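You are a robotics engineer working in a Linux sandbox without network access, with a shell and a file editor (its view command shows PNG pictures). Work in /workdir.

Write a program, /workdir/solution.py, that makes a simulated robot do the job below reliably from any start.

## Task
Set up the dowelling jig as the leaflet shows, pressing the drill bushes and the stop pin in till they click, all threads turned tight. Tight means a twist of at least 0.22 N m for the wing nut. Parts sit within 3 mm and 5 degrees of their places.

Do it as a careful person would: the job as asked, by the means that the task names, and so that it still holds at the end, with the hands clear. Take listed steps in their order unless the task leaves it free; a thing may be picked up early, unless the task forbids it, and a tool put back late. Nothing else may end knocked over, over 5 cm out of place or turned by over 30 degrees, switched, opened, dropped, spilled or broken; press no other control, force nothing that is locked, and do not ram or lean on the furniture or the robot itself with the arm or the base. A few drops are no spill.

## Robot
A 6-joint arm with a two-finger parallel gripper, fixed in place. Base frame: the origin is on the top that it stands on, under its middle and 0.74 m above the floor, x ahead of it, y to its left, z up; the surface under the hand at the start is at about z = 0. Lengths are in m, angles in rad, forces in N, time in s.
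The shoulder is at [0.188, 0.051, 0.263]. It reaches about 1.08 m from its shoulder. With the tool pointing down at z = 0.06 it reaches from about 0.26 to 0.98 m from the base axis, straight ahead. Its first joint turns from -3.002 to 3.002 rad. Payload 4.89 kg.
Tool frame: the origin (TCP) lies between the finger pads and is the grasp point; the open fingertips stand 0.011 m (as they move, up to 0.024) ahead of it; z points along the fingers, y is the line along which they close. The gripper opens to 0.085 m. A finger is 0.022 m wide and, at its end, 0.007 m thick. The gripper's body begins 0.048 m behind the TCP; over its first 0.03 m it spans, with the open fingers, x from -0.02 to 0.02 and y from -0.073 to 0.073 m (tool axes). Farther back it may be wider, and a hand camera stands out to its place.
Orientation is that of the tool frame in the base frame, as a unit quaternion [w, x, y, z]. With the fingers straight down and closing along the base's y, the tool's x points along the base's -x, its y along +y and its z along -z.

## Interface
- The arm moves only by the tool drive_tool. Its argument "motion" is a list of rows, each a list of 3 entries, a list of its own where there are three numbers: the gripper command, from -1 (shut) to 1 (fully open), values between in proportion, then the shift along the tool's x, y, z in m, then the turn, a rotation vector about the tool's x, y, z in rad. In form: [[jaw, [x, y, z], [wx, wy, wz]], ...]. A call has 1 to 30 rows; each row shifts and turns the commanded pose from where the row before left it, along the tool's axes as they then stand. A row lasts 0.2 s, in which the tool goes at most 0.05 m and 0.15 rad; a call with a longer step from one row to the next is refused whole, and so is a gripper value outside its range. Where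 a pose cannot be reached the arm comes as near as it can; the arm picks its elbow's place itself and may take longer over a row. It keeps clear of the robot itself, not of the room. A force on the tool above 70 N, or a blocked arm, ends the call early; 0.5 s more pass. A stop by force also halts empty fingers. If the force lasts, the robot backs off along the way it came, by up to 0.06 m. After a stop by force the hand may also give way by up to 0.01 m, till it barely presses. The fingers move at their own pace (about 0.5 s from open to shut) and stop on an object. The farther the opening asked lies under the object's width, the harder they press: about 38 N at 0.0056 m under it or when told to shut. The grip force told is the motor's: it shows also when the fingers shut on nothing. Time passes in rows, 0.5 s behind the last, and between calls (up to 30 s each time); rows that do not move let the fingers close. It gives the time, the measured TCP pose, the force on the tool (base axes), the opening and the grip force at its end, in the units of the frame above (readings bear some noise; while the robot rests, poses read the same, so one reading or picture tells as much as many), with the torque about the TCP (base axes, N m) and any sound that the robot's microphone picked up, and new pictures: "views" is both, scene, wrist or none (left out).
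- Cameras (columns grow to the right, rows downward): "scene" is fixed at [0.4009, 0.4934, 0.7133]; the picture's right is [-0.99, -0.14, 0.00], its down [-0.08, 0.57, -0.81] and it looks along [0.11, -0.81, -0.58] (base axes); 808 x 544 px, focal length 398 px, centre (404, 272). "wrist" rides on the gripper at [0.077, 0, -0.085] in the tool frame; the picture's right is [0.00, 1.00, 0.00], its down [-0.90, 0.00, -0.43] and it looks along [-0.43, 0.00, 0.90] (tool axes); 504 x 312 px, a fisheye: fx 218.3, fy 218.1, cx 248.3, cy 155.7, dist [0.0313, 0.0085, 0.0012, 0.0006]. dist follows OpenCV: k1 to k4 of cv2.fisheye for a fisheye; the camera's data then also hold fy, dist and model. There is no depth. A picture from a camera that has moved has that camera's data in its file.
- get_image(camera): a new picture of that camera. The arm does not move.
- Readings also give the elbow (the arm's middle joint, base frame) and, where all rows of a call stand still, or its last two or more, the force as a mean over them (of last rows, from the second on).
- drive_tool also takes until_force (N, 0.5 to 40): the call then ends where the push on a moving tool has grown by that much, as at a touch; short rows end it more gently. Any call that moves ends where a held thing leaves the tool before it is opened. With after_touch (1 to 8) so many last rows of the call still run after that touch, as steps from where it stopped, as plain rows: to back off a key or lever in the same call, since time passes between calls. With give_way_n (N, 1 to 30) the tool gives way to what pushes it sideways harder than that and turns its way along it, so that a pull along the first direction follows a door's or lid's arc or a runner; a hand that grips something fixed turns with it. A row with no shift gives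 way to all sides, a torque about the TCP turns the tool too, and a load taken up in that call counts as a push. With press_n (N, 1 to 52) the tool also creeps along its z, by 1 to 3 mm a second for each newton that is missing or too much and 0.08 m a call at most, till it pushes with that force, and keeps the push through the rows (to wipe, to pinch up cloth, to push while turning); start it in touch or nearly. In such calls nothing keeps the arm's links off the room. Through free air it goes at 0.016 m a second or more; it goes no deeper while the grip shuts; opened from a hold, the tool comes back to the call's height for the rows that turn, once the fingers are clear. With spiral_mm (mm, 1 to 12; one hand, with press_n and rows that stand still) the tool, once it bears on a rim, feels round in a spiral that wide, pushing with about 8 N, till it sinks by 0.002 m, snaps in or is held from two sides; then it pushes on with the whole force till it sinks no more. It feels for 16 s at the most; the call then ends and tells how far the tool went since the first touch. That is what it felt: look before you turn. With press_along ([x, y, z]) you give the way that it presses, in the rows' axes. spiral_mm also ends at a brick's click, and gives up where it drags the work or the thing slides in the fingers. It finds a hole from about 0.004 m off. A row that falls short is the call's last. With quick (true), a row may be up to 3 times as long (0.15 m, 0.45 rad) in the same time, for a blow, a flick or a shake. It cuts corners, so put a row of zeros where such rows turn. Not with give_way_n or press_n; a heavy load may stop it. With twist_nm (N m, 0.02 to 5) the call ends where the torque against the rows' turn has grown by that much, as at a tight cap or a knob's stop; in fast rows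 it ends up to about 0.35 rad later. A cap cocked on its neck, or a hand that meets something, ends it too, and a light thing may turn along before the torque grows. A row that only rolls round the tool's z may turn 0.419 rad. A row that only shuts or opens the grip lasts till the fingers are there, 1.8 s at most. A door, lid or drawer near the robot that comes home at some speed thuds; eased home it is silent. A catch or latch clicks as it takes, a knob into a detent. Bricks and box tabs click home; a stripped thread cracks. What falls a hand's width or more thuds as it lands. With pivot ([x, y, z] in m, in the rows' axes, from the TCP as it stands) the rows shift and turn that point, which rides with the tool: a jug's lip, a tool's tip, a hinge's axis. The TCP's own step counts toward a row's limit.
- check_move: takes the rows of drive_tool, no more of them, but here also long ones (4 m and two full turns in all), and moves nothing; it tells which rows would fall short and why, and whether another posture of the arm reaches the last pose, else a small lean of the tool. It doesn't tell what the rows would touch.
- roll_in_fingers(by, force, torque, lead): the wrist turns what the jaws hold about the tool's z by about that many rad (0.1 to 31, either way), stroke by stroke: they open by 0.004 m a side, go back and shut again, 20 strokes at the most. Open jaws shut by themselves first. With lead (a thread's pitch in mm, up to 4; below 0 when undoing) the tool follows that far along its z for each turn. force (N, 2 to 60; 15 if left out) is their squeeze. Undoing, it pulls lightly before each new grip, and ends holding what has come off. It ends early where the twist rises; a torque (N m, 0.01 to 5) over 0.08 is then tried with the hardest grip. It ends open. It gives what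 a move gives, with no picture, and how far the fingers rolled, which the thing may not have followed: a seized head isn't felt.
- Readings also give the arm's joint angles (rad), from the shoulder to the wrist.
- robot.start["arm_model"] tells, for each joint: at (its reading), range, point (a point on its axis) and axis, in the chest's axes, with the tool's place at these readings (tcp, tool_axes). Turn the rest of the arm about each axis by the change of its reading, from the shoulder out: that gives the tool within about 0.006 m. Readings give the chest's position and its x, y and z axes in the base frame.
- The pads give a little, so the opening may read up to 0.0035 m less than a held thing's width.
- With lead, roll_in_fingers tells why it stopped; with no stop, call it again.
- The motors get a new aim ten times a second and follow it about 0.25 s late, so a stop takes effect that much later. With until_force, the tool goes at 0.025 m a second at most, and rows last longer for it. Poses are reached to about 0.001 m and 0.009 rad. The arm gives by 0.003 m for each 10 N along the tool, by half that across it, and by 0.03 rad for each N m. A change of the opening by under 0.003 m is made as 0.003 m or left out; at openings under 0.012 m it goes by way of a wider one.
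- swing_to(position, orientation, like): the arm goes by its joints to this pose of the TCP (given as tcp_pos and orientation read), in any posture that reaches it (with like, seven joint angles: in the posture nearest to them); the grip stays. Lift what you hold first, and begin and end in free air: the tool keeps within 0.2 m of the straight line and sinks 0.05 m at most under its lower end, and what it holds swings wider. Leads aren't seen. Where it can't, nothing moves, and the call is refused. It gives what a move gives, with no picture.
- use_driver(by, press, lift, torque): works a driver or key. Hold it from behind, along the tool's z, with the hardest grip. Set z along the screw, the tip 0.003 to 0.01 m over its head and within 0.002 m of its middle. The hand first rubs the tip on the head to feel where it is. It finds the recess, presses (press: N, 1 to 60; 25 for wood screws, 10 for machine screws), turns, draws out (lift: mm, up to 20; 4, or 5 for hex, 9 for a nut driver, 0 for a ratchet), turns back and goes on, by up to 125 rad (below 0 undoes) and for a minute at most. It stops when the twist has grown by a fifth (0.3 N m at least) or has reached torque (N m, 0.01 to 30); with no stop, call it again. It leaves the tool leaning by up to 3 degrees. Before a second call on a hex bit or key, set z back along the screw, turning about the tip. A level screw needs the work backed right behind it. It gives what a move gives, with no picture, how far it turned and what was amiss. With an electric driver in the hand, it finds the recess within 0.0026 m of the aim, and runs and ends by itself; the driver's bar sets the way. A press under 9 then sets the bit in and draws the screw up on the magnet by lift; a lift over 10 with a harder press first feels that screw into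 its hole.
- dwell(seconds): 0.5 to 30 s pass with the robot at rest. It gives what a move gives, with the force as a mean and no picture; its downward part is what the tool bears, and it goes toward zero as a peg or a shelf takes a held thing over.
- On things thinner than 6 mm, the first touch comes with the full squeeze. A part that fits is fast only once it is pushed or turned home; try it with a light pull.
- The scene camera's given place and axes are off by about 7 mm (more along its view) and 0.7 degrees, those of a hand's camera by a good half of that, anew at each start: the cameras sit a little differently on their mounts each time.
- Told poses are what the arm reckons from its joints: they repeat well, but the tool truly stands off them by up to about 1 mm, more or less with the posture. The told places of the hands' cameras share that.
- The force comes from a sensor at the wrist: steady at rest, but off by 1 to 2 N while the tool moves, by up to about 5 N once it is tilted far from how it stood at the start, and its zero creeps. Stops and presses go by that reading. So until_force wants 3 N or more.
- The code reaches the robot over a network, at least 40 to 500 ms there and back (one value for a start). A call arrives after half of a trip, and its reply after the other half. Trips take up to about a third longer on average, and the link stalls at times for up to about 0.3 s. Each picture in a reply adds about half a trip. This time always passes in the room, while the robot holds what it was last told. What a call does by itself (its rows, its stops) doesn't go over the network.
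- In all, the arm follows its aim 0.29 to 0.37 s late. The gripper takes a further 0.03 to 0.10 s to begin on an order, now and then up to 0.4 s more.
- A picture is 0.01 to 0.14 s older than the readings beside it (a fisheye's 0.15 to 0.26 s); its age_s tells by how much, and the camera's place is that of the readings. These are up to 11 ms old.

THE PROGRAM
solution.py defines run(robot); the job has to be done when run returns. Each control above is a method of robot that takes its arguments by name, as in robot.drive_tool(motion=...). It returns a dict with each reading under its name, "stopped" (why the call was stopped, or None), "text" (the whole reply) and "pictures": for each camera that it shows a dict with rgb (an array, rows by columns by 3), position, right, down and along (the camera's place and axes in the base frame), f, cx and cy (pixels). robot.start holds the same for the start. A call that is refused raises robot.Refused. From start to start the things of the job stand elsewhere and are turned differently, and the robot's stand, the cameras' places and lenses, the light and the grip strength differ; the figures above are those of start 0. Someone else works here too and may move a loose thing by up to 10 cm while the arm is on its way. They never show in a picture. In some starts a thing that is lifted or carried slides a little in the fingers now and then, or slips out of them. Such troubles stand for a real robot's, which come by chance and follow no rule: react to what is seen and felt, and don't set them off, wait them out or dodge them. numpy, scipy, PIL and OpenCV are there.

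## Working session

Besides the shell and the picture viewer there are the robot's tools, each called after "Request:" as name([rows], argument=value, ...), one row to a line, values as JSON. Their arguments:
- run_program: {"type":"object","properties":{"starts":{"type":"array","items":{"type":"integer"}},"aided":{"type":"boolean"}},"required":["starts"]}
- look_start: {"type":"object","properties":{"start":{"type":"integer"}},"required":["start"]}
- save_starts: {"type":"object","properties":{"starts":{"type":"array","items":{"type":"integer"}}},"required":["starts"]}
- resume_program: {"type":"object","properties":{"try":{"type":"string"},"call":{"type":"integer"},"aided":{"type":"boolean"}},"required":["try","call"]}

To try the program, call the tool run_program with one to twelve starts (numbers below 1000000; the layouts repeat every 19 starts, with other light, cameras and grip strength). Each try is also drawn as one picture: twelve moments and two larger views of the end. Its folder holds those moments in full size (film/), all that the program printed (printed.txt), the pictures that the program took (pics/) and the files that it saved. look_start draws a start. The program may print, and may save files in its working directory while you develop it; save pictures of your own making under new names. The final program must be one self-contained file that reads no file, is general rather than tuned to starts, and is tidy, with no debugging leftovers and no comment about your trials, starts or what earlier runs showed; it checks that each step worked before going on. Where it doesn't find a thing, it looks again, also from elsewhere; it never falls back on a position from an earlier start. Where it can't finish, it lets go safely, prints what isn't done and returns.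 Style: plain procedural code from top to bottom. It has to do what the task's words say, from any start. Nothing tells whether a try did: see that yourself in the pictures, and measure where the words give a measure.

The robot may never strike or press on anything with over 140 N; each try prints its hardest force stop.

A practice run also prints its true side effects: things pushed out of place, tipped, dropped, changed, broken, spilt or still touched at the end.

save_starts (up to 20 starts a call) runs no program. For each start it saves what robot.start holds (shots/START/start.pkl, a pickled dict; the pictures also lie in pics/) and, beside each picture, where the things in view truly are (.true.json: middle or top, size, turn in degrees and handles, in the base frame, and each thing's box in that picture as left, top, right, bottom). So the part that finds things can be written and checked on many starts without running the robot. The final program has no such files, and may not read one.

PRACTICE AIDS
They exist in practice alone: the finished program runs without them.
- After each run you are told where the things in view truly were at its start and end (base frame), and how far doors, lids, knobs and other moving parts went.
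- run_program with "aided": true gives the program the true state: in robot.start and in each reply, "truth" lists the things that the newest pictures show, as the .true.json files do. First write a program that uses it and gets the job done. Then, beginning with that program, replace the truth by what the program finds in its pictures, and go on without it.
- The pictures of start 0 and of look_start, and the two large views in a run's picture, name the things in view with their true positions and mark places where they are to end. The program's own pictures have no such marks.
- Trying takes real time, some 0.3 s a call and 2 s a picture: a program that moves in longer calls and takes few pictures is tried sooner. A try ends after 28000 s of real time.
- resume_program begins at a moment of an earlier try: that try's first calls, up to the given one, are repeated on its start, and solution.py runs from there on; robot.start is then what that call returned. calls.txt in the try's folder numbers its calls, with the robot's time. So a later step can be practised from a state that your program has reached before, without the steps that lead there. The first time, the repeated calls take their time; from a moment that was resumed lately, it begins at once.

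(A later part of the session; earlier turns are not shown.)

```bash
cd /workdir && ls src tmp runs && wc -l src/* && cat src/a_model* src/b_arm*
```

```text
src/f_parts.py: contour matcher (search/refine/hints) works offline on all 19 layouts (tmp/t_fit.py, t_sur.py); false nuts at leaflet corners.
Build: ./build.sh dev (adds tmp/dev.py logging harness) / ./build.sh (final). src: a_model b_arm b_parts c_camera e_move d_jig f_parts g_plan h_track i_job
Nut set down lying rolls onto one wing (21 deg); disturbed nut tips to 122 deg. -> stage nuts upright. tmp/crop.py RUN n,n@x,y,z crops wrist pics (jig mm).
python3 mkres.py RUN@CALL ... [extra.py] builds a resume version (states saved at each locate)
016/017 (resumes of starts 4, 0) completed whole job. Pin rests 5 mm proud before click. In-hand vision unreliable (dropped). ./pl.sh RUN = short log. resume calls run sequentially.
runs:
002_start1
003_start0
004_start0
005_start0
006_start0
007_start0
008_start0
009_start0
010_start17
010_start8
011_start0
011_start1
011_start2
011_start3
011_start4
011_start5
011_start6
011_start7
011_start9
012_start10
012_start11
012_start12
012_start13
012_start14
012_start15
012_start16
012_start18
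013_start0
013_start4
014_start0
014_start4
015_start4
016_start4
017_start0
018_start1
018_start17
018_start2
018_start8

src:
a_model.py
b_arm.py
b_parts.py
c_camera.py
d_jig.py
e_move.py
f_parts.py
g_plan.py
h_track.py
i_job.py

tmp:
a.png
arm.py
b.png
ba.py
cal0.pkl
cam.py
coarse.pkl
collect.py
crop.py
dev.py
leaf.png
leaf.py
lib.py
m0.png
m1.png
m2.png
m3.png
m4.png
mont.py
o1
o1.py
o2
o2.py
res.py
src_014
t_blk.py
t_c.py
t_col.py
t_fit.py
t_hand.py
t_hint.py
t_ih.py
t_jig.py
t_m.py
t_plan.py
t_sur.py
t_sur2.py
t_x.py
v1.py
v2.py
w.png
x1.py
xl.py
  142 src/a_model.py
  118 src/b_arm.py
  120 src/b_parts.py
   47 src/c_camera.py
  148 src/d_jig.py
  195 src/e_move.py
  151 src/f_parts.py
  108 src/g_plan.py
  130 src/h_track.py
  303 src/i_job.py
 1462 total
"""Set up the dowelling jig: risers, guide bar, wing nuts, drill bushes, stop pin.

Poses are 4 x 4 matrices in the robot's base frame; lengths are in metres.
A part's own frame has its origin at the middle of its foot and z along its axis.
The jig's frame lies on the bench amid the plate's four screws, with y toward the fence.
"""
from types import SimpleNamespace

import cv2
import numpy as np
from scipy.optimize import least_squares
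from scipy.spatial.transform import Rotation

X, Y, Z = np.eye(3)
DOWN = np.diag([-1.0, 1.0, -1.0])
BENCH, WOOD, WALNUT, PAPER = (90, 65, 45), (165, 125, 85), (105, 70, 50), (200, 190, 180)
STEEL, BLACK, BORE = (175, 165, 150), (50, 45, 40), (8, 5, 3)
RED, YELLOW, BLUE = (165, 55, 42), (195, 155, 42), (70, 95, 140)


# ---------------------------------------------------------------- frames and solids

def frame(origin=(0, 0, 0), axes=np.eye(3)):
    """A pose, or a stack of poses, from origins and axes."""
    origin, axes = np.asarray(origin, float), np.asarray(axes, float)
    pose = np.zeros(np.broadcast_shapes(origin.shape[:-1], axes.shape[:-2]) + (4, 4))
    pose[..., :3, :3], pose[..., :3, 3], pose[..., 3, 3] = axes, origin, 1
    return pose


def turn(vector):
    """Rotation matrices from rotation vectors."""
    vector = np.asarray(vector, float)
    return Rotation.from_rotvec(vector.reshape(-1, 3)).as_matrix().reshape(vector.shape + (3,))


def about(axis, angle):
    return turn(np.asarray(angle, float)[..., None] * axis)


def inverse(pose):
    return np.linalg.inv(pose)


def apply(pose, points):
    return np.asarray(points, float) @ np.swapaxes(pose[..., :3, :3], -1, -2) + pose[..., None, :3, 3]


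def spot(pose, point):
    return pose[..., :3, :3] @ np.asarray(point, float) + pose[..., :3, 3]


def shifted(pose, shift):
    return frame(shift) @ pose


def first(entry):
    return entry[0]


def unit(vector):
    return vector / (np.linalg.norm(vector, axis=-1, keepdims=True) + 1e-12)


def angle_between(a, b):
    return Rotation.from_matrix(a[:3, :3].T @ b[:3, :3]).magnitude()


def yaw_of(pose):
    return np.arctan2(pose[..., 1, 0], pose[..., 0, 0])


def prism(outline, low, high, pose=np.eye(4), colour=BLACK):
    """A convex solid: an anticlockwise outline drawn out along z. Its faces are (normal, offset)."""
    outline = np.asarray(outline, float)
    side = unit(np.roll(outline, -1, 0) - outline)
    normals = np.vstack([np.c_[side[:, 1], -side[:, 0], np.zeros(len(side))], -Z, Z])
    offsets = np.r_[(normals[:-2, :2] * outline).sum(1), -low, high]
    corners = np.vstack([np.c_[outline, np.full(len(outline), z)] for z in (low, high)])
    return moved(SimpleNamespace(corners=corners, normals=normals, offsets=offsets, colour=colour), pose)


def moved(solid, pose):
    normals = solid.normals @ pose[:3, :3].T
    return SimpleNamespace(corners=apply(pose, solid.corners), normals=normals,
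                           offsets=solid.offsets + normals @ pose[:3, 3], colour=solid.colour)


def shrunk(solid, by):
    return SimpleNamespace(**{**vars(solid), "offsets": solid.offsets - by})


def box(x0, x1, y0, y1, low, high, colour=BLACK):
    return prism([(x0, y0), (x1, y0), (x1, y1), (x0, y1)], low, high, colour=colour)


def cylinder(diameter, low, high, at=(0, 0), colour=BLACK, sides=24):
    angles = np.arange(sides) * 2 * np.pi / sides
    return prism(np.c_[np.cos(angles), np.sin(angles)] * diameter / 2 + at, low, high, colour=colour)


def gap_to(solid, points):
    """Distance of points from a solid: exact before its faces, on the short side at its edges."""
    return (points @ solid.normals.T - solid.offsets).max(-1)


def first_hit(eye, points, solids):
    """Where rays from the eye through points first meet a solid: its number (or -1), the share of the way, the normal."""
    rays = points - eye
    number, share, normal = np.full(len(rays), -1), np.full(len(rays), np.inf), np.tile(Z, (len(rays), 1))
    for index, solid in enumerate(solids):
        rate = rays @ solid.normals.T
        cross = (solid.offsets - solid.normals @ eye) / np.where(np.abs(rate) < 1e-12, 1e-12, rate)
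        entering = np.where(rate < 0, cross, 0)
        enter = entering.max(1)
        hit = (enter > 0) & (enter < share) & (enter < np.where(rate >= 0, cross, np.inf).min(1))
        number[hit], share[hit], normal[hit] = index, enter[hit], solid.normals[entering[hit].argmax(1)]
    return number, share, normal


def hidden(eye, points, solids):
    return first_hit(eye, np.reshape(points, (-1, 3)), solids)[1] < 0.995


# ---------------------------------------------------------------- the things of the job

PLATE_TOP, FENCE_TOP, BLOCK_TOP, STUD_TOP = 0.018, 0.038, 0.024, 0.078
RISER_TOP, BAR_TOP = 0.042, 0.064
STUD_X, STUD_Y, BUSH_X = 0.110, 0.024, 0.048
PIN_HOLE = (-0.060, -0.033)
PLATE_MARKS = [(x, y, 0.003) for x in (-0.145, 0.145) for y in (-0.048, 0.048)] + [PIN_HOLE + (0.011,)]
PLATE = box(-0.16, 0.16, -0.063, 0.08, 0, PLATE_TOP, WOOD)
PLATE_FACE = box(-0.16, 0.16, -0.0625, 0.0625, 0, PLATE_TOP)
FENCE = box(-0.16, 0.16, 0.062, 0.08, 0, FENCE_TOP, WOOD)
STUDS = [cylinder(0.008, PLATE_TOP, STUD_TOP, (x, STUD_Y), STEEL, 8) for x in (-STUD_X, STUD_X)]
BLOCK = box(-0.055, 0.055, -0.055, 0.055, 0, BLOCK_TOP, WOOD)
SIDEWAYS = frame(axes=np.array([Y, Z, X]).T)
LEAFLET_WIDTH, LEAFLET_LEAN, LEAFLET_TOP, LEAFLET_DEPTH = 0.42, 0.134, 0.265, 0.193
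LEAFLET = prism([(0, 0), (LEAFLET_DEPTH, 0), (LEAFLET_LEAN, LEAFLET_TOP)],
                -LEAFLET_WIDTH / 2, LEAFLET_WIDTH / 2, SIDEWAYS, PAPER)


# ---------------------------------------------------------------- the arm's model

SHOULDER = np.array([0.06, 0.0, 0.263])
UPPER_ARM, FOREARM, WRIST_LINK, TOOL_LENGTH, SIDE_OFFSET = 0.425, 0.392, 0.100, 0.242, 0.134
UPPER_BALLS = 8
TOOL_AT_ZERO = np.array([-X, Z, Y]).T
FULL_OPENING, PAD_HALF, PAD_LENGTH = 0.085, 0.011, 0.0375
PLINTH = box(-0.13, 0.155, -0.22, 0.135, 0, 0.103)
ROBOT_BODY = [cylinder(0.19, 0, 0.35, SHOULDER[:2], sides=12), cylinder(0.1, 0, 1.2, (-0.09, -0.18), sides=8)]


def joints_for(tool):
    """Joint angles, elbow up, for tool poses; not-a-number out of reach."""
    with np.errstate(invalid="ignore"):
        wrist = tool[..., :3, 3] - TOOL_LENGTH * tool[..., :3, 2] - SHOULDER
        radius = np.hypot(wrist[..., 0], wrist[..., 1])
        pan = np.arctan2(wrist[..., 1], wrist[..., 0]) - np.arcsin(np.minimum(SIDE_OFFSET / radius, 1))
        rest = about(Z, -pan) @ tool[..., :3, :3] @ TOOL_AT_ZERO.T
        pitch = np.arctan2(-rest[..., 0, 1], -rest[..., 2, 1])
        out = np.sqrt(radius ** 2 - SIDE_OFFSET ** 2) - WRIST_LINK * np.cos(pitch)
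        up = wrist[..., 2] + WRIST_LINK * np.sin(pitch)
        elbow = np.arccos((out ** 2 + up ** 2 - UPPER_ARM ** 2 - FOREARM ** 2) / (2 * UPPER_ARM * FOREARM))
        lift = np.arctan2(out, up) - np.arctan2(FOREARM * np.sin(elbow), UPPER_ARM + FOREARM * np.cos(elbow))
        return np.stack([pan, lift, elbow, lift + elbow - pitch, np.arccos(np.clip(rest[..., 1, 1], -1, 1)),
                         np.arctan2(-rest[..., 1, 0], rest[..., 1, 2])], -1)


def tool_axes(joints):
    pan, lift, elbow, bend, swing, roll = np.moveaxis(joints, -1, 0)
    return about(Z, pan) @ about(Y, lift + elbow - bend) @ about(X, -swing) @ about(Y, roll) @ TOOL_AT_ZERO


def joint_room(job, joints):
    """How far the joints stay from their ends, from a stretched elbow and from a folded wrist."""
    room = np.minimum(joints - job.limits[:, 0], job.limits[:, 1] - joints).min(-1)
    room = np.minimum(room, np.minimum(joints[..., 2] - 0.2, np.sin(joints[..., 4]) - 0.35))
    return np.nan_to_num(room - 0.06, nan=-1.0)


def tip_reach(opening):
    """How far the fingertips stand ahead of the TCP."""
    return np.interp(opening, [0, 0.025, 0.04, 0.06, 0.085], [0.0238, 0.0237, 0.0223, 0.0188, 0.0107])


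def hand_solids(opening):
    """What the fingers hide from the wrist camera, in the tool frame."""
    tip, inner = tip_reach(opening), opening / 2
    solids = [cylinder(0.076, -0.14, -0.066, sides=12)]
    for pose in (np.eye(4), frame(axes=about(Z, np.pi))):
        link = [(inner + 0.001, tip - 0.036), (0.004, -0.08), (0.04, -0.11), (0.072, -0.085), (0.072, -0.05),
                (inner + 0.034, tip - 0.043), (inner + 0.01, tip - 0.026)]
        solids += [moved(box(-PAD_HALF, PAD_HALF, inner, inner + 0.0075, tip - PAD_LENGTH, tip), pose),
                   prism(cv2.convexHull(np.float32(link))[:, 0], -0.016, 0.016, pose @ SIDEWAYS)]
    return solids


def hand_balls(opening):
    """Balls (x, y, z, radius) that fill the hand and its camera, in the tool frame."""
    tip, inner = tip_reach(opening), opening / 2
    finger = [(x, inner + y, tip, 0) for x in (-PAD_HALF, 0, PAD_HALF) for y in (0, 0.007)]
    finger += [(x, inner + 0.0037, tip - back, 0.0038) for x in (-0.0075, 0, 0.0075)
               for back in (0.004, 0.011, 0.018, 0.025)]
    finger += [(x, inner + y, tip - back, radius) for x in (-0.007, 0.007)
               for y, back, radius in ((0.008, 0.034, 0.007), (0.016, 0.042, 0.009), (0.023, 0.052, 0.010))]
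    finger += [(0, inner + 0.01, tip - 0.06, 0.019), (0, 0.052, -0.068, 0.02)]
    body = [(0, 0, -0.075, 0.027), (0, 0, -0.1, 0.042), (0, 0, -0.135, 0.044), (0, 0, -0.17, 0.046),
            (0.081, 0, -0.094, 0.027), (0.055, 0, -0.11, 0.016),
            (-0.034, 0, -0.095, 0.027), (-0.034, 0, -0.125, 0.027)]
    return np.array(finger + [(x, -y, z, r) for x, y, z, r in finger] + body)


def arm_balls(tool, joints):
    """Centres and radii of balls along the arm: the wrist's, the forearm's and last the upper arm's."""
    pan, lift, elbow = joints[..., 0], joints[..., 1], joints[..., 2]
    ahead = np.stack([np.cos(pan), np.sin(pan), 0 * pan], -1)
    side = np.cross(Z, ahead)
    upper = UPPER_ARM * (ahead * np.sin(lift)[..., None] + Z * np.cos(lift)[..., None])
    fore = FOREARM * (ahead * np.sin(lift + elbow)[..., None] + Z * np.cos(lift + elbow)[..., None])
    inner = SHOULDER + upper + fore
    last = tool[..., :3, 3] - TOOL_LENGTH * tool[..., :3, 2]
    middle = inner + SIDE_OFFSET * side
    balls = [(last + 0.04 * tool[..., :3, 2], 0.046), (last - 0.02 * tool[..., :3, 2], 0.05), (last, 0.055),
             (middle - 0.25 * (last - middle), 0.05), (middle, 0.055), ((inner + middle) / 2, 0.048), (inner, 0.058)]
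    balls += [(SHOULDER + upper + k * fore, 0.055) for k in (0, 0.2, 0.4, 0.6, 0.8)]
    balls += [(SHOULDER + 0.138 * side + k * upper, 0.055) for k in np.linspace(0, 1, UPPER_BALLS)]
    return np.stack([centre for centre, _ in balls], -2), np.array([radius for _, radius in balls])


def clearance(job, tools, opening, solids, load=np.zeros((0, 3))):
    """Room left round the robot and its load (points) at each tool pose; below zero where it touches or cannot go.

    The fingertips may come close to the bench; the hand and the arm, known less exactly, count with a margin.
    """
    joints = joints_for(tools)
    room = joint_room(job, joints)
    able = room > 0
    if not able.any():
        return room
    balls = np.vstack([np.c_[load, np.zeros(len(load))], hand_balls(opening)])
    arm, arm_radii = arm_balls(tools[able], joints[able])
    centres = np.concatenate([apply(tools[able], balls[:, :3]), arm], 1)
    radii = np.r_[balls[:, 3], arm_radii]
    radii = radii + np.where(radii > 0.025, 0.006, 0)
    gaps = np.where((centres[..., 2] - radii)[:, len(load):].min(1) < 0.0012, -1.0, 0.05)
    for solid in solids:
        near = ((centres + radii[:, None] > solid.corners.min(0) - 0.02)
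                & (centres - radii[:, None] < solid.corners.max(0) + 0.02)).all(-1)
        near[:, -UPPER_BALLS:] &= solid.corners[:, 2].max() > 0.3
        rows, columns = np.nonzero(near)
        np.minimum.at(gaps, rows, gap_to(solid, centres[near]) - radii[columns])
    for solid in ROBOT_BODY:
        gaps = np.minimum(gaps, (gap_to(solid, centres[:, :-UPPER_BALLS]) - radii[:-UPPER_BALLS]).min(1))
    outer = np.r_[np.nonzero(balls[:, 3] > 0.019)[0], len(balls) + np.arange(5)]
    apart = np.linalg.norm(centres[:, outer, None] - arm[:, None, -UPPER_BALLS:], axis=-1) - radii[outer, None]
    room[able] = np.minimum(gaps, apart.min((1, 2)) - 0.075)
    return room
```

```bash
cd /workdir && cat src/b_parts* src/e_move*
```

```text
# ---------------------------------------------------------------- the loose parts' models

UPRIGHT, LYING, UPSIDE_DOWN = about(X, [0, np.pi / 2, np.pi])
ANY_YAW = frame(axes=about(Z, np.arange(24) * np.pi / 12))
BUSHES = [("red", RED, -BUSH_X, 0.012), ("yellow", YELLOW, 0, 0.014), ("blue", BLUE, BUSH_X, 0.016)]
WING = [(0.0075, 0.0015), (0.0115, 0.0015), (0.021, 0.0115), (0.021, 0.021), (0.015, 0.022), (0.0075, 0.0115)]


def edges_of(solids, spacing):
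    """Points along the edges of solids, as columns: point, direction, the two faces' normals, the solid's number."""
    rows = []
    for number, solid in enumerate(solids):
        sides = len(solid.corners) // 2
        for i in range(sides):
            after = (i + 1) % sides
            for a, b, faces in ((i, after, [i, sides]), (i + sides, after + sides, [i, sides + 1]),
                                (after, after + sides, [i, after])):
                run = solid.corners[b] - solid.corners[a]
                count = int(np.ceil(np.linalg.norm(run) / spacing)) if np.linalg.norm(run) > 0.0005 else 0
                rows += [np.r_[solid.corners[a] + run * (k + 0.5) / count, run / count,
                               solid.normals[faces].ravel(), number] for k in range(count)]
    return np.array(rows)


def new_hold(closing, width, lines, cost=0.0, square=True, fine=1):
    """Tool poses, in a part's frame, whose pads cover some of each contact line, and what each pose costs.

    The fingers close along `closing` down to `width`. Only a square hold sets the part true enough to fit it.
    """
    lines = np.array(lines, float).reshape(-1, 2, 3)
    run = lines[0, 0] - lines[0, 1]
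    axes, length = np.array([np.cross(closing, unit(run)), closing, unit(run)]).T, np.linalg.norm(run)
    lean, aside, depth = (value.ravel() for value in np.meshgrid(
        np.arange(0, 6.28, np.pi / 12 / fine), np.arange(-12, 13, 3 / fine) / 1000, np.arange(1, 22, 2 / fine) / 1000))
    tip = tip_reach(width)
    tools = frame(lines.mean((0, 1)), about(closing, lean) @ axes) @ frame(np.c_[aside, 0 * aside, depth - tip])
    points = apply(inverse(tools), np.linspace(lines[:, 0], lines[:, 1], 15).reshape(-1, 3))
    inside = np.minimum(PAD_HALF - np.abs(points[..., 0]), tip - points[..., 2]).reshape(len(tools), 15, -1)
    bite = length * np.clip(inside / 0.004, 0, 1).mean(1).min(1)
    costs = cost + 2.5 * np.maximum(1 - bite / min(length, 0.014), 0) ** 1.5 + 5 * np.abs(aside)
    good = bite > 0.005 / fine
    return SimpleNamespace(tools=tools[good], costs=costs[good], leans=lean[good], width=width, square=square)


def new_kind(name, solids, paint, rests, signs, holds, alike=ANY_YAW, shank=0.0, proud=0.0, spacing=0.004,
             releases=None):
    """A kind of part: its solids and the discs painted on them, the ways (axes) it can rest on a flat top, the
    blobs (colour, radius, height) by which it catches the eye, its holds, the turns that leave it the same, and
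    the ways (axes, cost) in which it may be let go on the bench."""
    hull = np.vstack([solid.corners for solid in solids])
    middle = (hull.min(0) + hull.max(0)) / 2

    def standing(axes):
        return frame(-Z * (hull @ axes[2]).min() - (axes @ middle) * (1, 1, 0), axes)

    return SimpleNamespace(name=name, solids=solids, looks=solids + paint, middle=middle, signs=signs, holds=holds,
                           rests=[standing(axes) for axes in rests], alike=alike, shank=shank, proud=proud,
                           releases=[(standing(axes), cost) for axes, cost in releases or [(rests[0], 0)]],
                           edges=edges_of(solids + paint, spacing), hull=edges_of(solids, 0.015)[:, :3],
                           radius=np.linalg.norm(hull - middle, axis=1).max(), height=hull[:, 2].max())


def bore(diameter, height, at=(0, 0)):
    return [cylinder(diameter, z - 0.0002, z + 0.0002, at, BORE, 12) for z in (0, height)]


def odd_holds(solids):
    """Holds by the ends or over the corners, for getting a lying part out of a narrow place."""
    outline = np.vstack([solid.corners[np.abs(solid.corners[:, 1]) < 0.002] for solid in solids]) * (1, 0, 1)
    holds = []
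    for closing in about(Y, -np.arange(1, 8) * np.pi / 8) @ X:
        reach, across = outline @ closing, np.cross(Y, closing)
        low, high = (outline[np.abs(reach - end) < 0.0003].mean(0) for end in (reach.min(), reach.max()))
        half = max(abs((high - low) @ across) / 2, 0.003)
        holds.append(new_hold(closing, np.ptp(reach), (low + high) / 2 + np.outer((-half, half), across),
                              0.6 + 100 * half, False))
    return holds


def tip_hold(skew):
    """A hold on a wing nut from tip to tip, with its wings that much askew between the pads."""
    closing, corner = about(Z, skew) @ X, np.array([0.021, 0.0015 * np.sign(skew), 0])
    lines = [[side * corner + Z * height for height in (0.0115, 0.021)] for side in (1, -1)]
    return new_hold(closing, 2 * corner @ closing, lines, 3 * abs(skew), fine=2)


def plug_kind(name, colour, shank, head, hollow, proud, signs):
    """A part with a steel shank under a wider head, each (diameter, length), that stands proud until it clicks."""
    height = shank[1] + head[1]
    solids = [cylinder(shank[0], 0, shank[1], colour=STEEL), cylinder(head[0], shank[1], height, colour=colour)]
    tipped = about(X, np.arctan2(shank[1], (head[0] - shank[0]) / 2))
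    holds = [new_hold(X, head[0], [Z * shank[1], Z * height])] + odd_holds(solids)
    return new_kind(name, solids, bore(hollow, height) if hollow else [], [LYING, UPRIGHT, UPSIDE_DOWN, tipped],
                    signs, holds, shank=shank[1], proud=proud)


RISER = new_kind("riser", [cylinder(0.028, 0, 0.024, colour=WALNUT)], bore(0.009, 0.024), [UPRIGHT, LYING],
                 [(BORE, 0.004, 0.024), (BORE, 0.012, 0.012)], [new_hold(X, 0.028, [0 * Z, 0.024 * Z])],
                 np.vstack([ANY_YAW, ANY_YAW @ frame(0.024 * Z, UPSIDE_DOWN)]))
BAR = new_kind("guide bar", [box(-0.13, 0.13, -0.018, 0.018, 0, 0.022, WOOD)],
               [cylinder(shank + 0.017, 0.0219, 0.0221, (x, 0), colour, 16) for _, colour, x, shank in BUSHES]
               + sum([bore(shank + 0.0006, 0.022, (x, 0)) for _, _, x, shank in BUSHES], [])
               + bore(0.0094, 0.022, (-STUD_X, 0)) + bore(0.0094, 0.022, (STUD_X, 0)),
               [UPRIGHT, LYING, UPSIDE_DOWN, LYING.T], [(YELLOW, 0.015, 0.022)],
               [new_hold(side * Y, 0.036, [(x, 0, 0), (x, 0, 0.022)], 12 * abs(x))
                for x in (0, -0.025, 0.025, -0.05, 0.05) for side in (1, -1)], ANY_YAW[:1], spacing=0.012)
NUT_SOLIDS = [cylinder(0.018, 0, 0.011, colour=STEEL)]
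NUT_SOLIDS += [prism(WING, -0.0015, 0.0015, frame(axes=about(Z, a) @ LYING), STEEL) for a in (0, np.pi)]
NUT_TIPPED, NUT_ROLL = about(X, 2.15), 0.37
NUT = new_kind("wing nut", NUT_SOLIDS, bore(0.008, 0.011),
               [LYING, UPRIGHT, NUT_TIPPED, LYING @ about(Z, NUT_ROLL), LYING @ about(Z, -NUT_ROLL), UPSIDE_DOWN],
               [(STEEL, 0.014, 0.009)], [tip_hold(skew) for skew in (0, NUT_ROLL, -NUT_ROLL)] + odd_holds(NUT_SOLIDS),
               ANY_YAW[::12], proud=0.007, releases=[(about(X, lean), 4 * lean ** 2) for lean in (0, 0.26, 0.4, 0.53, 0.66)]
               + [(LYING, 7), (NUT_TIPPED, 10)])
PIN = plug_kind("stop pin", BLACK, (0.01, 0.014), (0.018, 0.024), 0, 0.005,
                [(STEEL, 0.005, 0.009), (BLACK, 0.009, 0.012)])
BUSH_KINDS = [plug_kind(name + " bush", colour, (shank, 0.02), (shank + 0.012, 0.012), shank - 0.006, 0.0015,
                        [(colour, 0.011, 0.02)]) for name, colour, _, shank in BUSHES]


# ---------------------------------------------------------------- moving

def note(job, reply):
    """Take over the readings of a reply. A part that has left the hand is taken to be where the hand lost it."""
    w, x, y, z = reply["orientation"]
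    job.reply = reply
    job.tool = frame(reply["tcp_pos"], Rotation.from_quat([x, y, z, w]).as_matrix())
    if job.held and (reply["width"] < 0.005 or "left the tool" in (reply["stopped"] or "")):
        job.held.pose, job.held = job.tool @ job.held.in_hand, None
    job.heard += [line for line in reply["text"].splitlines() if line.startswith("heard")]
    return reply


def settle(job, pose):
    """Name the pose outright, so that the arm's aim and the program's agree again."""
    x, y, z, w = Rotation.from_matrix(pose[:3, :3]).as_quat().tolist()
    try:
        note(job, job.robot.swing_to(position=pose[:3, 3].tolist(), orientation=[w, x, y, z],
                                     like=job.reply["joint angles"]))
        job.aim = pose
    except job.robot.Refused:
        job.aim = job.tool


def rows_through(job, start, poses):
    jaw = float(np.clip(2 * job.opening / FULL_OPENING - 1, -1, 1))
    rows = []
    for before, after in zip([start] + list(poses), poses):
        step = inverse(before) @ after
        rows.append([jaw, step[:3, 3].tolist(), Rotation.from_matrix(step[:3, :3]).as_rotvec().tolist()])
    return rows


def drive(job, poses, **limits):
    """Go through the poses, one a row. False if the arm stopped or fell short on the way."""
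    for first in range(0, len(poses), 30):
        batch = poses[first:first + 30]
        reply = note(job, job.robot.drive_tool(motion=rows_through(job, job.aim, batch), **limits))
        if "out of reach" in reply["text"]:
            settle(job, job.tool)
            return False
        job.aim = job.tool if reply["stopped"] or "press_n" in limits else batch[-1]
        if reply["stopped"]:
            return False
    return True


def line(start, end, step=0.04, swing=0.13):
    """Poses on the straight way from start to end, the start left out."""
    spin = Rotation.from_matrix(start[:3, :3].T @ end[:3, :3]).as_rotvec()
    shift = end[:3, 3] - start[:3, 3]
    count = int(max(np.linalg.norm(shift) / step, np.linalg.norm(spin) / swing)) + 1
    share = np.arange(1, count + 1)[:, None] / count
    return frame(start[:3, 3] + share * shift, start[:3, :3] @ turn(share * spin))


def slide(job, pose, step=0.04, **limits):
    return drive(job, line(job.aim, pose, step), **limits)


def rest(job, rows=2, **limits):
    return drive(job, [job.aim] * rows, **limits)


def set_fingers(job, opening):
    """Open or shut the fingers; gives the width that they reached."""
    job.opening = opening
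    rest(job, 2)
    return job.reply["width"]


def arc(start, end):
    """Poses round the robot's base from start to end, with the wrist turning the way that its joints allow."""
    joints = joints_for(np.array([start, end]))
    if np.isnan(joints).any():
        return None
    ends = np.array([start[:3, 3], end[:3, 3]]) - SHOULDER * (1, 1, 0)
    polar = np.c_[np.hypot(ends[:, 0], ends[:, 1]), np.arctan2(ends[:, 1], ends[:, 0]), ends[:, 2]]
    change, travel = joints[1] - joints[0], polar[1] - polar[0]
    spin = abs(change[0]) + abs(change[1] + change[2] - change[3]) + abs(change[4]) + abs(change[5])
    count = int(max(np.linalg.norm(travel * (1, polar[:, 0].max(), 1)) / 0.04, spin / 0.14)) + 1
    share = np.arange(1, count + 1)[:, None] / count
    radius, bearing, height = (polar[0] + share * travel).T
    places = np.c_[radius * np.cos(bearing) + SHOULDER[0], radius * np.sin(bearing), height]
    return frame(places, tool_axes(joints[0] + share * change))


def raised(pose, height):
    return shifted(pose, Z * max(height - pose[2, 3], 0))


def routes(job, goal):
    """Ways to the goal as lists of legs, the plainest first: low, higher, then by the open space before the jig."""
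    start = job.aim
    middle = frame(spot(job.jig, (0, -0.08, 0)) if job.jig is not None else (0.55, -0.2, 0), DOWN)
    middle[:3, :3] = about(Z, np.arctan2(middle[1, 3], middle[0, 3])) @ DOWN
    for detour in (False, True):
        for height in (0, 0.09, 0.13, 0.17, 0.22, 0.28, 0.34):
            for share in (1, 0):
                stops = [raised(start, height * share), raised(goal, height * share)]
                if detour:
                    stops.insert(1, raised(middle, max(height, 0.15)))
                legs = [arc(a, b) for a, b in zip(stops, stops[1:])]
                if all(leg is not None for leg in legs) and (share or detour):
                    rise = [line(start, stops[0])] if stops[0][2, 3] > start[2, 3] + 0.001 else []
                    sink = [line(stops[-1], goal)] if stops[-1][2, 3] > goal[2, 3] + 0.001 else []
                    yield rise + legs + sink


def within_reach(job, poses):
    """Whether the robot itself says that it can go through the poses."""
    coarse = poses[::-1][::len(poses) // 30 + 1][::-1]
    try:
        return "would fall short" not in job.robot.check_move(motion=rows_through(job, job.aim, coarse))["text"]
    except job.robot.Refused:
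        return False


def travel(job, goal):
    """Go to the goal through free air. False if there is no clear way or the arm did not get there."""
    solids, opening = obstacles(job), job.reply["width"]
    load = apply(job.held.in_hand, job.held.kind.hull) if job.held else np.zeros((0, 3))
    ends = clearance(job, np.array([job.aim, goal]), opening, solids, load)
    needed = min(0.012, ends.min() - 0.002)
    refusals = 0
    for legs in routes(job, goal):
        poses = np.concatenate(legs)
        between = frame((poses[1:, :3, 3] + poses[:-1, :3, 3]) / 2, poses[1:, :3, :3])
        if clearance(job, np.concatenate([poses, between]), opening, solids, load).min() < needed:
            continue
        if within_reach(job, poses):
            arrived = all(drive(job, leg) for leg in legs)
            if arrived:
                settle(job, goal)
            return arrived
        refusals += 1
        if refusals == 4:
            break
    return False


def snap(job):
    """A wrist picture, taken at rest, with what the fingers hide masked out."""
    rest(job, 1)
    view = view_of(job.robot.get_image(camera="wrist")["pictures"]["wrist"])
    view.tool = view.told @ inverse(job.camera_told)
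    view.opening = job.reply["width"]
    job.views.append(corrected(job, view))
    return view


def corrected(job, view):
    view.pose = view.told @ job.camera_error
    view.hand = [moved(solid, view.tool) for solid in hand_solids(view.opening)]
    rows, columns = np.indices(view.lit.shape)
    lit = (np.hypot(columns - view.centre[0], rows - view.centre[1]) < 1.08 * view.focal[0]).astype(np.uint8)
    for solid in view.hand:
        cv2.fillConvexPoly(lit, cv2.convexHull(np.int32(project(view, solid.corners))), 0)
    view.lit = cv2.erode(lit, np.ones((9, 9), np.uint8)).astype(np.float32)
    return view


def look(job, target, distance, side=Z, heading=None, unlike=()):
    """Photograph a point from about that distance and side, and from other sides than the views in `unlike`."""
    camera = job.camera_told @ job.camera_error
    leans = np.array([0 * X] + [lean * np.array([np.cos(a), np.sin(a), 0]) for lean in (0.2, 0.4, 0.6, 0.8, 1.0)
                                for a in np.arange(12) * np.pi / 6])
    headings = np.arange(12) * np.pi / 6
    upright = about(Z, headings) @ DOWN @ about(Y, 0.22)
    axes = (turn(leans)[:, None] @ upright).reshape(-1, 3, 3)
    sides = np.repeat(turn(leans) @ Z, len(headings), 0)
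    solids = obstacles(job)
    for scale in (1.0, 1.25, 0.8, 1.6):
        eyes = target + sides * distance * scale
        tools = frame(eyes - axes @ camera[:3, 3], axes)
        cost = 2 * np.linalg.norm(sides - unit(np.asarray(side, float)), axis=1) + 0.7 * (1 + axes[:, 2, 2])
        if heading is None:
            cost += 0.12 * np.abs(joints_for(tools) - joints_for(job.aim)).sum(1)
        else:
            cost += 1 - np.cos(np.tile(headings, len(leans)) - heading)
        for view in unlike:
            cost += 6 * np.maximum(0.5 - np.linalg.norm(sides - unit(view.pose[:3, 3] - target), axis=1), 0)
        cost[clearance(job, tools, job.reply["width"], solids) < 0.012] = np.nan
        tries = 0
        for index in np.argsort(cost)[:np.isfinite(cost).sum()]:
            if hidden(eyes[index], target, job.fixed).any():
                continue
            if travel(job, tools[index]):
                return snap(job)
            tries += 1
            if tries == 4:
                break
    return None
```

```bash
cd /workdir && cat src/g_plan* src/h_track*
```

```text
# ---------------------------------------------------------------- choosing grasps

LIFT = 0.06
GRASP_LEVELS = [(0.006, 0.004), (0.004, 0.0025), (0.0025, 0.001)]


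def obstacles(job, without=None):
    """The fixed things and all parts whose places are known, but for the one in the hand."""
    parts = [part for part in job.parts if part.pose is not None and part is not job.held and part is not without]
    return job.fixed + [moved(solid, part.pose) for part in parts for solid in part.kind.solids]


def floor_of(job, part):
    """Height of the flat top on which the part lies."""
    return ground(spot(part.pose, part.kind.middle), obstacles(job, part))[2]


def lowest_tip(tools, opening):
    """Height of the fingertips' lowest corner."""
    return (tools[..., 2, 3] + tools[..., 2, 2] * tip_reach(opening) - np.abs(tools[..., 2, 0]) * PAD_HALF
            - np.abs(tools[..., 2, 1]) * (opening / 2 + 0.007))


def pose_costs(job, tools, width, solids, level, floor=0.0):
    """Cost of working at each tool pose with the fingers a little wider than `width`; endless without room."""
    slack, margin = level
    tilt, above = np.arccos(np.clip(-tools[..., 2, 2], -1, 1)), lowest_tip(tools, width) - floor
    solids = [shrunk(solid, margin) if solid.corners[:, 2].max() < floor + 0.002 else solid for solid in solids]
    able = (tilt < 1.1) & (above > 0.0002)
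    able[able] = joint_room(job, joints_for(shifted(tools[able], Z * LIFT))) > 0
    room = np.concatenate([clearance(job, chunk, width + 2 * slack, solids)
                           for chunk in np.array_split(tools[able], 8)])
    ease = np.minimum(joint_room(job, joints_for(tools[able])), 0.4) + 100 * np.minimum(above[able], 0.003)
    costs = np.full(tilt.shape, np.inf)
    costs[able] = np.where(room < margin, np.inf, 1.3 * tilt[able] ** 2 - 60 * np.minimum(room, 0.006) - ease)
    return costs


def short_of_seat(kind, grips, width):
    """How far above its seat a part held so is let go, for the fingertips to stay clear of the jig."""
    return np.maximum(kind.shank + 0.0045 - lowest_tip(grips, width), kind.proud)


def seat_costs(kind, grips, width):
    short = short_of_seat(kind, grips, width)
    return np.where(short < (0.6 * kind.shank or 0.0075), 50 * short, np.inf)


def goal_costs(job, part, goals, grips, width, level):
    """Tool poses and their costs, goals by grips, for bringing the part to its seat or onto the bench."""
    tools, costs = goals.poses[:, None] @ grips, goals.costs[:, None]
    if goals is part.seats:
        tools = shifted(tools, short_of_seat(part.kind, grips, width)[:, None] * Z)
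        costs = costs + seat_costs(part.kind, grips, width)
    return tools, costs + pose_costs(job, tools, width, obstacles(job, part), level)


def bench_places(job, part):
    """Poses in which the part could be let go on free bench before the jig, where the arm moves easily."""
    kind, solids = part.kind, obstacles(job, part)
    spots = grid(job.jig @ frame((0, -0.17, 0)), 0.3, 0.06, 0.03).reshape(-1, 3)
    room = np.min([gap_to(solid, spots + Z * 0.008) for solid in solids], 0)
    merit = 6 * np.minimum(room, 0.09) - np.abs(np.linalg.norm(spots - SHOULDER * (1, 1, 0), axis=1) - 0.55)
    stands = (frame(spots[np.argsort(-merit)[[0, 5]]])[:, None] @ ANY_YAW[::2]).reshape(-1, 4, 4)
    ways = [(pose @ spin, cost) for pose, cost in kind.releases for spin in ANY_YAW[::24 if kind is BAR else 12]]
    poses = np.concatenate([stands @ pose for pose, _ in ways])
    costs = np.repeat([float(cost) for _, cost in ways], len(stands))
    free = np.min([gap_to(solid, apply(poses, kind.hull)).min(1) for solid in solids], 0) > 0.012
    return SimpleNamespace(poses=poses[free], costs=costs[free])


def shortlist(hold, costs):
    """The numbers of the hold's cheapest grips at each lean."""
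    order = np.argsort(costs)[:np.isfinite(costs).sum()]
    return np.array([index for lean in np.unique(hold.leans) for index in order[hold.leans[order] == lean][:6]], int)


def plan_grasp(job, part):
    """The best grasp that lets the part go straight to its seat, or else to a better place on the bench."""
    kind, bench, picks = part.kind, bench_places(job, part), {}
    solids = obstacles(job, part) + [shrunk(moved(solid, part.pose), 0.001) for solid in kind.solids]
    for level, goals in ((0, part.seats), (1, part.seats), (0, bench), (1, bench), (2, bench)):
        plans = []
        for number, hold in enumerate(kind.holds):
            if not (hold.square or goals is bench) or not len(goals.poses):
                continue
            tools = part.pose @ kind.alike[:, None] @ hold.tools
            if (number, level) not in picks:
                picks[number, level] = hold.costs + pose_costs(job, tools, hold.width, solids, GRASP_LEVELS[level],
                                                               floor_of(job, part))
            costs = picks[number, level].copy()
            for failed in part.failed:
                apart = np.abs(tools - failed)
                costs[(apart[..., :3, :3].max((-1, -2)) < 0.3) & (apart[..., :3, 3].max(-1) < 0.015)] += 3
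            best = costs.min(0)
            grips = shortlist(hold, best if goals is bench else best + seat_costs(kind, hold.tools, hold.width))
            if len(grips):
                totals = best[grips] + goal_costs(job, part, goals, hold.tools[grips], hold.width,
                                                  GRASP_LEVELS[level])[1].min(0)
                grip = grips[totals.argmin()]
                plans.append((totals.min(), SimpleNamespace(
                    spin=kind.alike[costs[:, grip].argmin()], grip=hold.tools[grip], hold=hold,
                    opening=hold.width + 2 * GRASP_LEVELS[level][0], direct=goals is part.seats)))
        if plans and np.isfinite(min(plans, key=first)[0]):
            return min(plans, key=first)[1]
    return None


# ---------------------------------------------------------------- keeping track of the parts

FAINT, SURE = 0.24, 0.36
SURVEYS = [(0.34, [(-0.39, -0.2), (-0.39, 0.1), (-0.13, 0.11), (-0.13, -0.2), (0.13, -0.2), (0.13, 0.11),
                   (0.39, 0.1), (0.39, -0.2)]),
           (0.26, [(x, y) for x in (0.52, 0.26, 0, -0.26, -0.52) for y in (-0.27, -0.06, 0.12)])]


def middle_of(part):
    return spot(part.pose, part.kind.middle)


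def survey(job, distance, places):
    """Pictures from above of places on the bench."""
    views = [look(job, place + Z * 0.015, distance) for place in ground(np.array(places), job.fixed)]
    return [view for view in views if view]


def bench_survey(job, number):
    distance, places = SURVEYS[number]
    return survey(job, distance, [spot(job.jig, (x, y, 0)) for x, y in places])


def candidates(job, part, views):
    """Poses, the likeliest first, where these views may show the part."""
    kind, solids, found = part.kind, obstacles(job, part), []
    for place in hints(job, kind, views, solids)[:3 if kind is BAR else 7 * len(kind.signs) + 2]:
        near = best_views(views, place, solids, 3)
        if near:
            found.append(search(kind, place, near, solids, 0.008 if kind is BAR else 0.018))
            if found[-1][0] > 0.5:
                break
    return [pose for score, pose in sorted(found, key=first, reverse=True) if score > FAINT]


def close_look(job, part, place, views):
    """One more picture of a place, slanted so that the hand's shadow falls aside."""
    toward = unit((job.tool[:3, 3] - place) * (1, 1, 0) + 0.001 * X)
    view = look(job, place, 0.25 if part.kind is BAR else 0.18, Z + 0.45 * toward, unlike=views)
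    return views + [view] if view else views


def inspect(job, part, pose):
    """Look closely where the part is thought to be and measure its pose. False if it is not there."""
    kind, solids, views = part.kind, obstacles(job, part), []
    middle = spot(pose, kind.middle)
    place = ground(middle, solids)
    for count in (1, 2, 3):
        views = close_look(job, part, np.maximum(middle, place + Z * 0.012), views)
        if not views:
            return False
        score, found = search(kind, place, views, solids, 0.006 if kind is BAR else 0.012)
        if count > 1 and score < SURE:
            score, found = max((score, found), at_any_angle(kind, pose if found is None else found, views, solids),
                               key=first)
        if count > 1 and score > SURE:
            part.pose, part.views = found, views
            return True
        if score < 0.1 * count:
            break
    return False


def at_any_angle(kind, pose, views, solids):
    """Match and pose of a part that may lean on something. Its x axis is made level where its shape allows."""
    for size in (0.005, 0.002):
        score, pose = refine(kind, pose, views, solids, in_air(kind, size))
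    if len(kind.alike) > 2:
        pose = pose @ frame(axes=about(Z, np.arctan2(-pose[2, 0], pose[2, 1])))
    return score - 0.04, pose


def locate(job, part):
    """Find the part and measure its pose: where it was, else near there, else anywhere on the bench."""
    if part.pose is not None and inspect(job, part, part.pose):
        return True
    last, part.pose = part.pose, None
    near = [] if last is None else [spot(last, part.kind.middle) + job.jig[:3, :3] @ (x, y, 0)
                                    for x, y in ((-0.07, -0.04), (0.07, -0.04), (0, 0.07))]
    for attempt in range(3):
        views = bench_survey(job, attempt - 1) if attempt else survey(job, 0.27, near) if near else []
        if any(inspect(job, part, pose) for pose in candidates(job, part, views)[:3]):
            return True
    return False


def check_neighbours(job, part):
    """Find again any loose part near this one that the last pictures no longer show in its place."""
    for other in job.parts:
        if other is not part and not other.fitted and other.pose is not None:
            solids = obstacles(job, other)
            views = best_views(part.views, middle_of(other), solids, 3)
            if views and np.linalg.norm(middle_of(other) - middle_of(part)) < 0.15 + other.kind.radius:
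                if refine(other.kind, other.pose, views, solids, on_flat(other.kind, 0.001))[0] < FAINT:
                    locate(job, other)


def map_parts(job):
    """Give every part a first pose, so that the hand can keep clear of them all."""
    views = list(job.views) + bench_survey(job, 0)
    order = [BAR] + BUSH_KINDS + [NUT, PIN, RISER]
    for part in sorted(job.parts, key=lambda part: [kind is part.kind for kind in order].index(True)):
        part.pose = next(iter(candidates(job, part, views)), None)
    for part in job.parts:
        if part.pose is None:
            locate(job, part)


def on_seat(part):
    """Whether the part's known pose is on its stud or in its hole."""
    off = inverse(part.seat) @ part.pose @ part.kind.alike
    near = (np.hypot(off[:, 0, 3], off[:, 1, 3]) < 0.004) & (off[:, 2, 3] < 0.012) & (off[:, 2, 2] > 0.98)
    return bool((near & (off[:, 0, 0] > 0.99)).any() if part.kind is BAR else near.any())


def measure_on_seat(job, part):
    """Whether the part shows on its stud or in its hole; its pose then has the height and turn that it shows."""
    kind, solids, views = part.kind, obstacles(job, part), [snap(job)]
    freedom = np.diag([0.0004, 0.0004, 0.002, 0, 0, 0.15 if kind is NUT else 0.002])[[0, 1, 2, 5]]
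    upright = part.seat @ frame(axes=about(Z, yaw_of(inverse(part.seat) @ part.pose) if kind is NUT else 0))
    for _ in range(3):
        score, pose = max((refine(kind, shifted(upright, Z * rise), views, solids, freedom)
                           for rise in (0, 0.006, 0.012)), key=first)
        if score > SURE or len(views) > 1 and score > FAINT:
            part.pose = pose
            return True
        views = close_look(job, part, spot(part.seat, Z * (kind.height + 0.008)), views)
    return False
```

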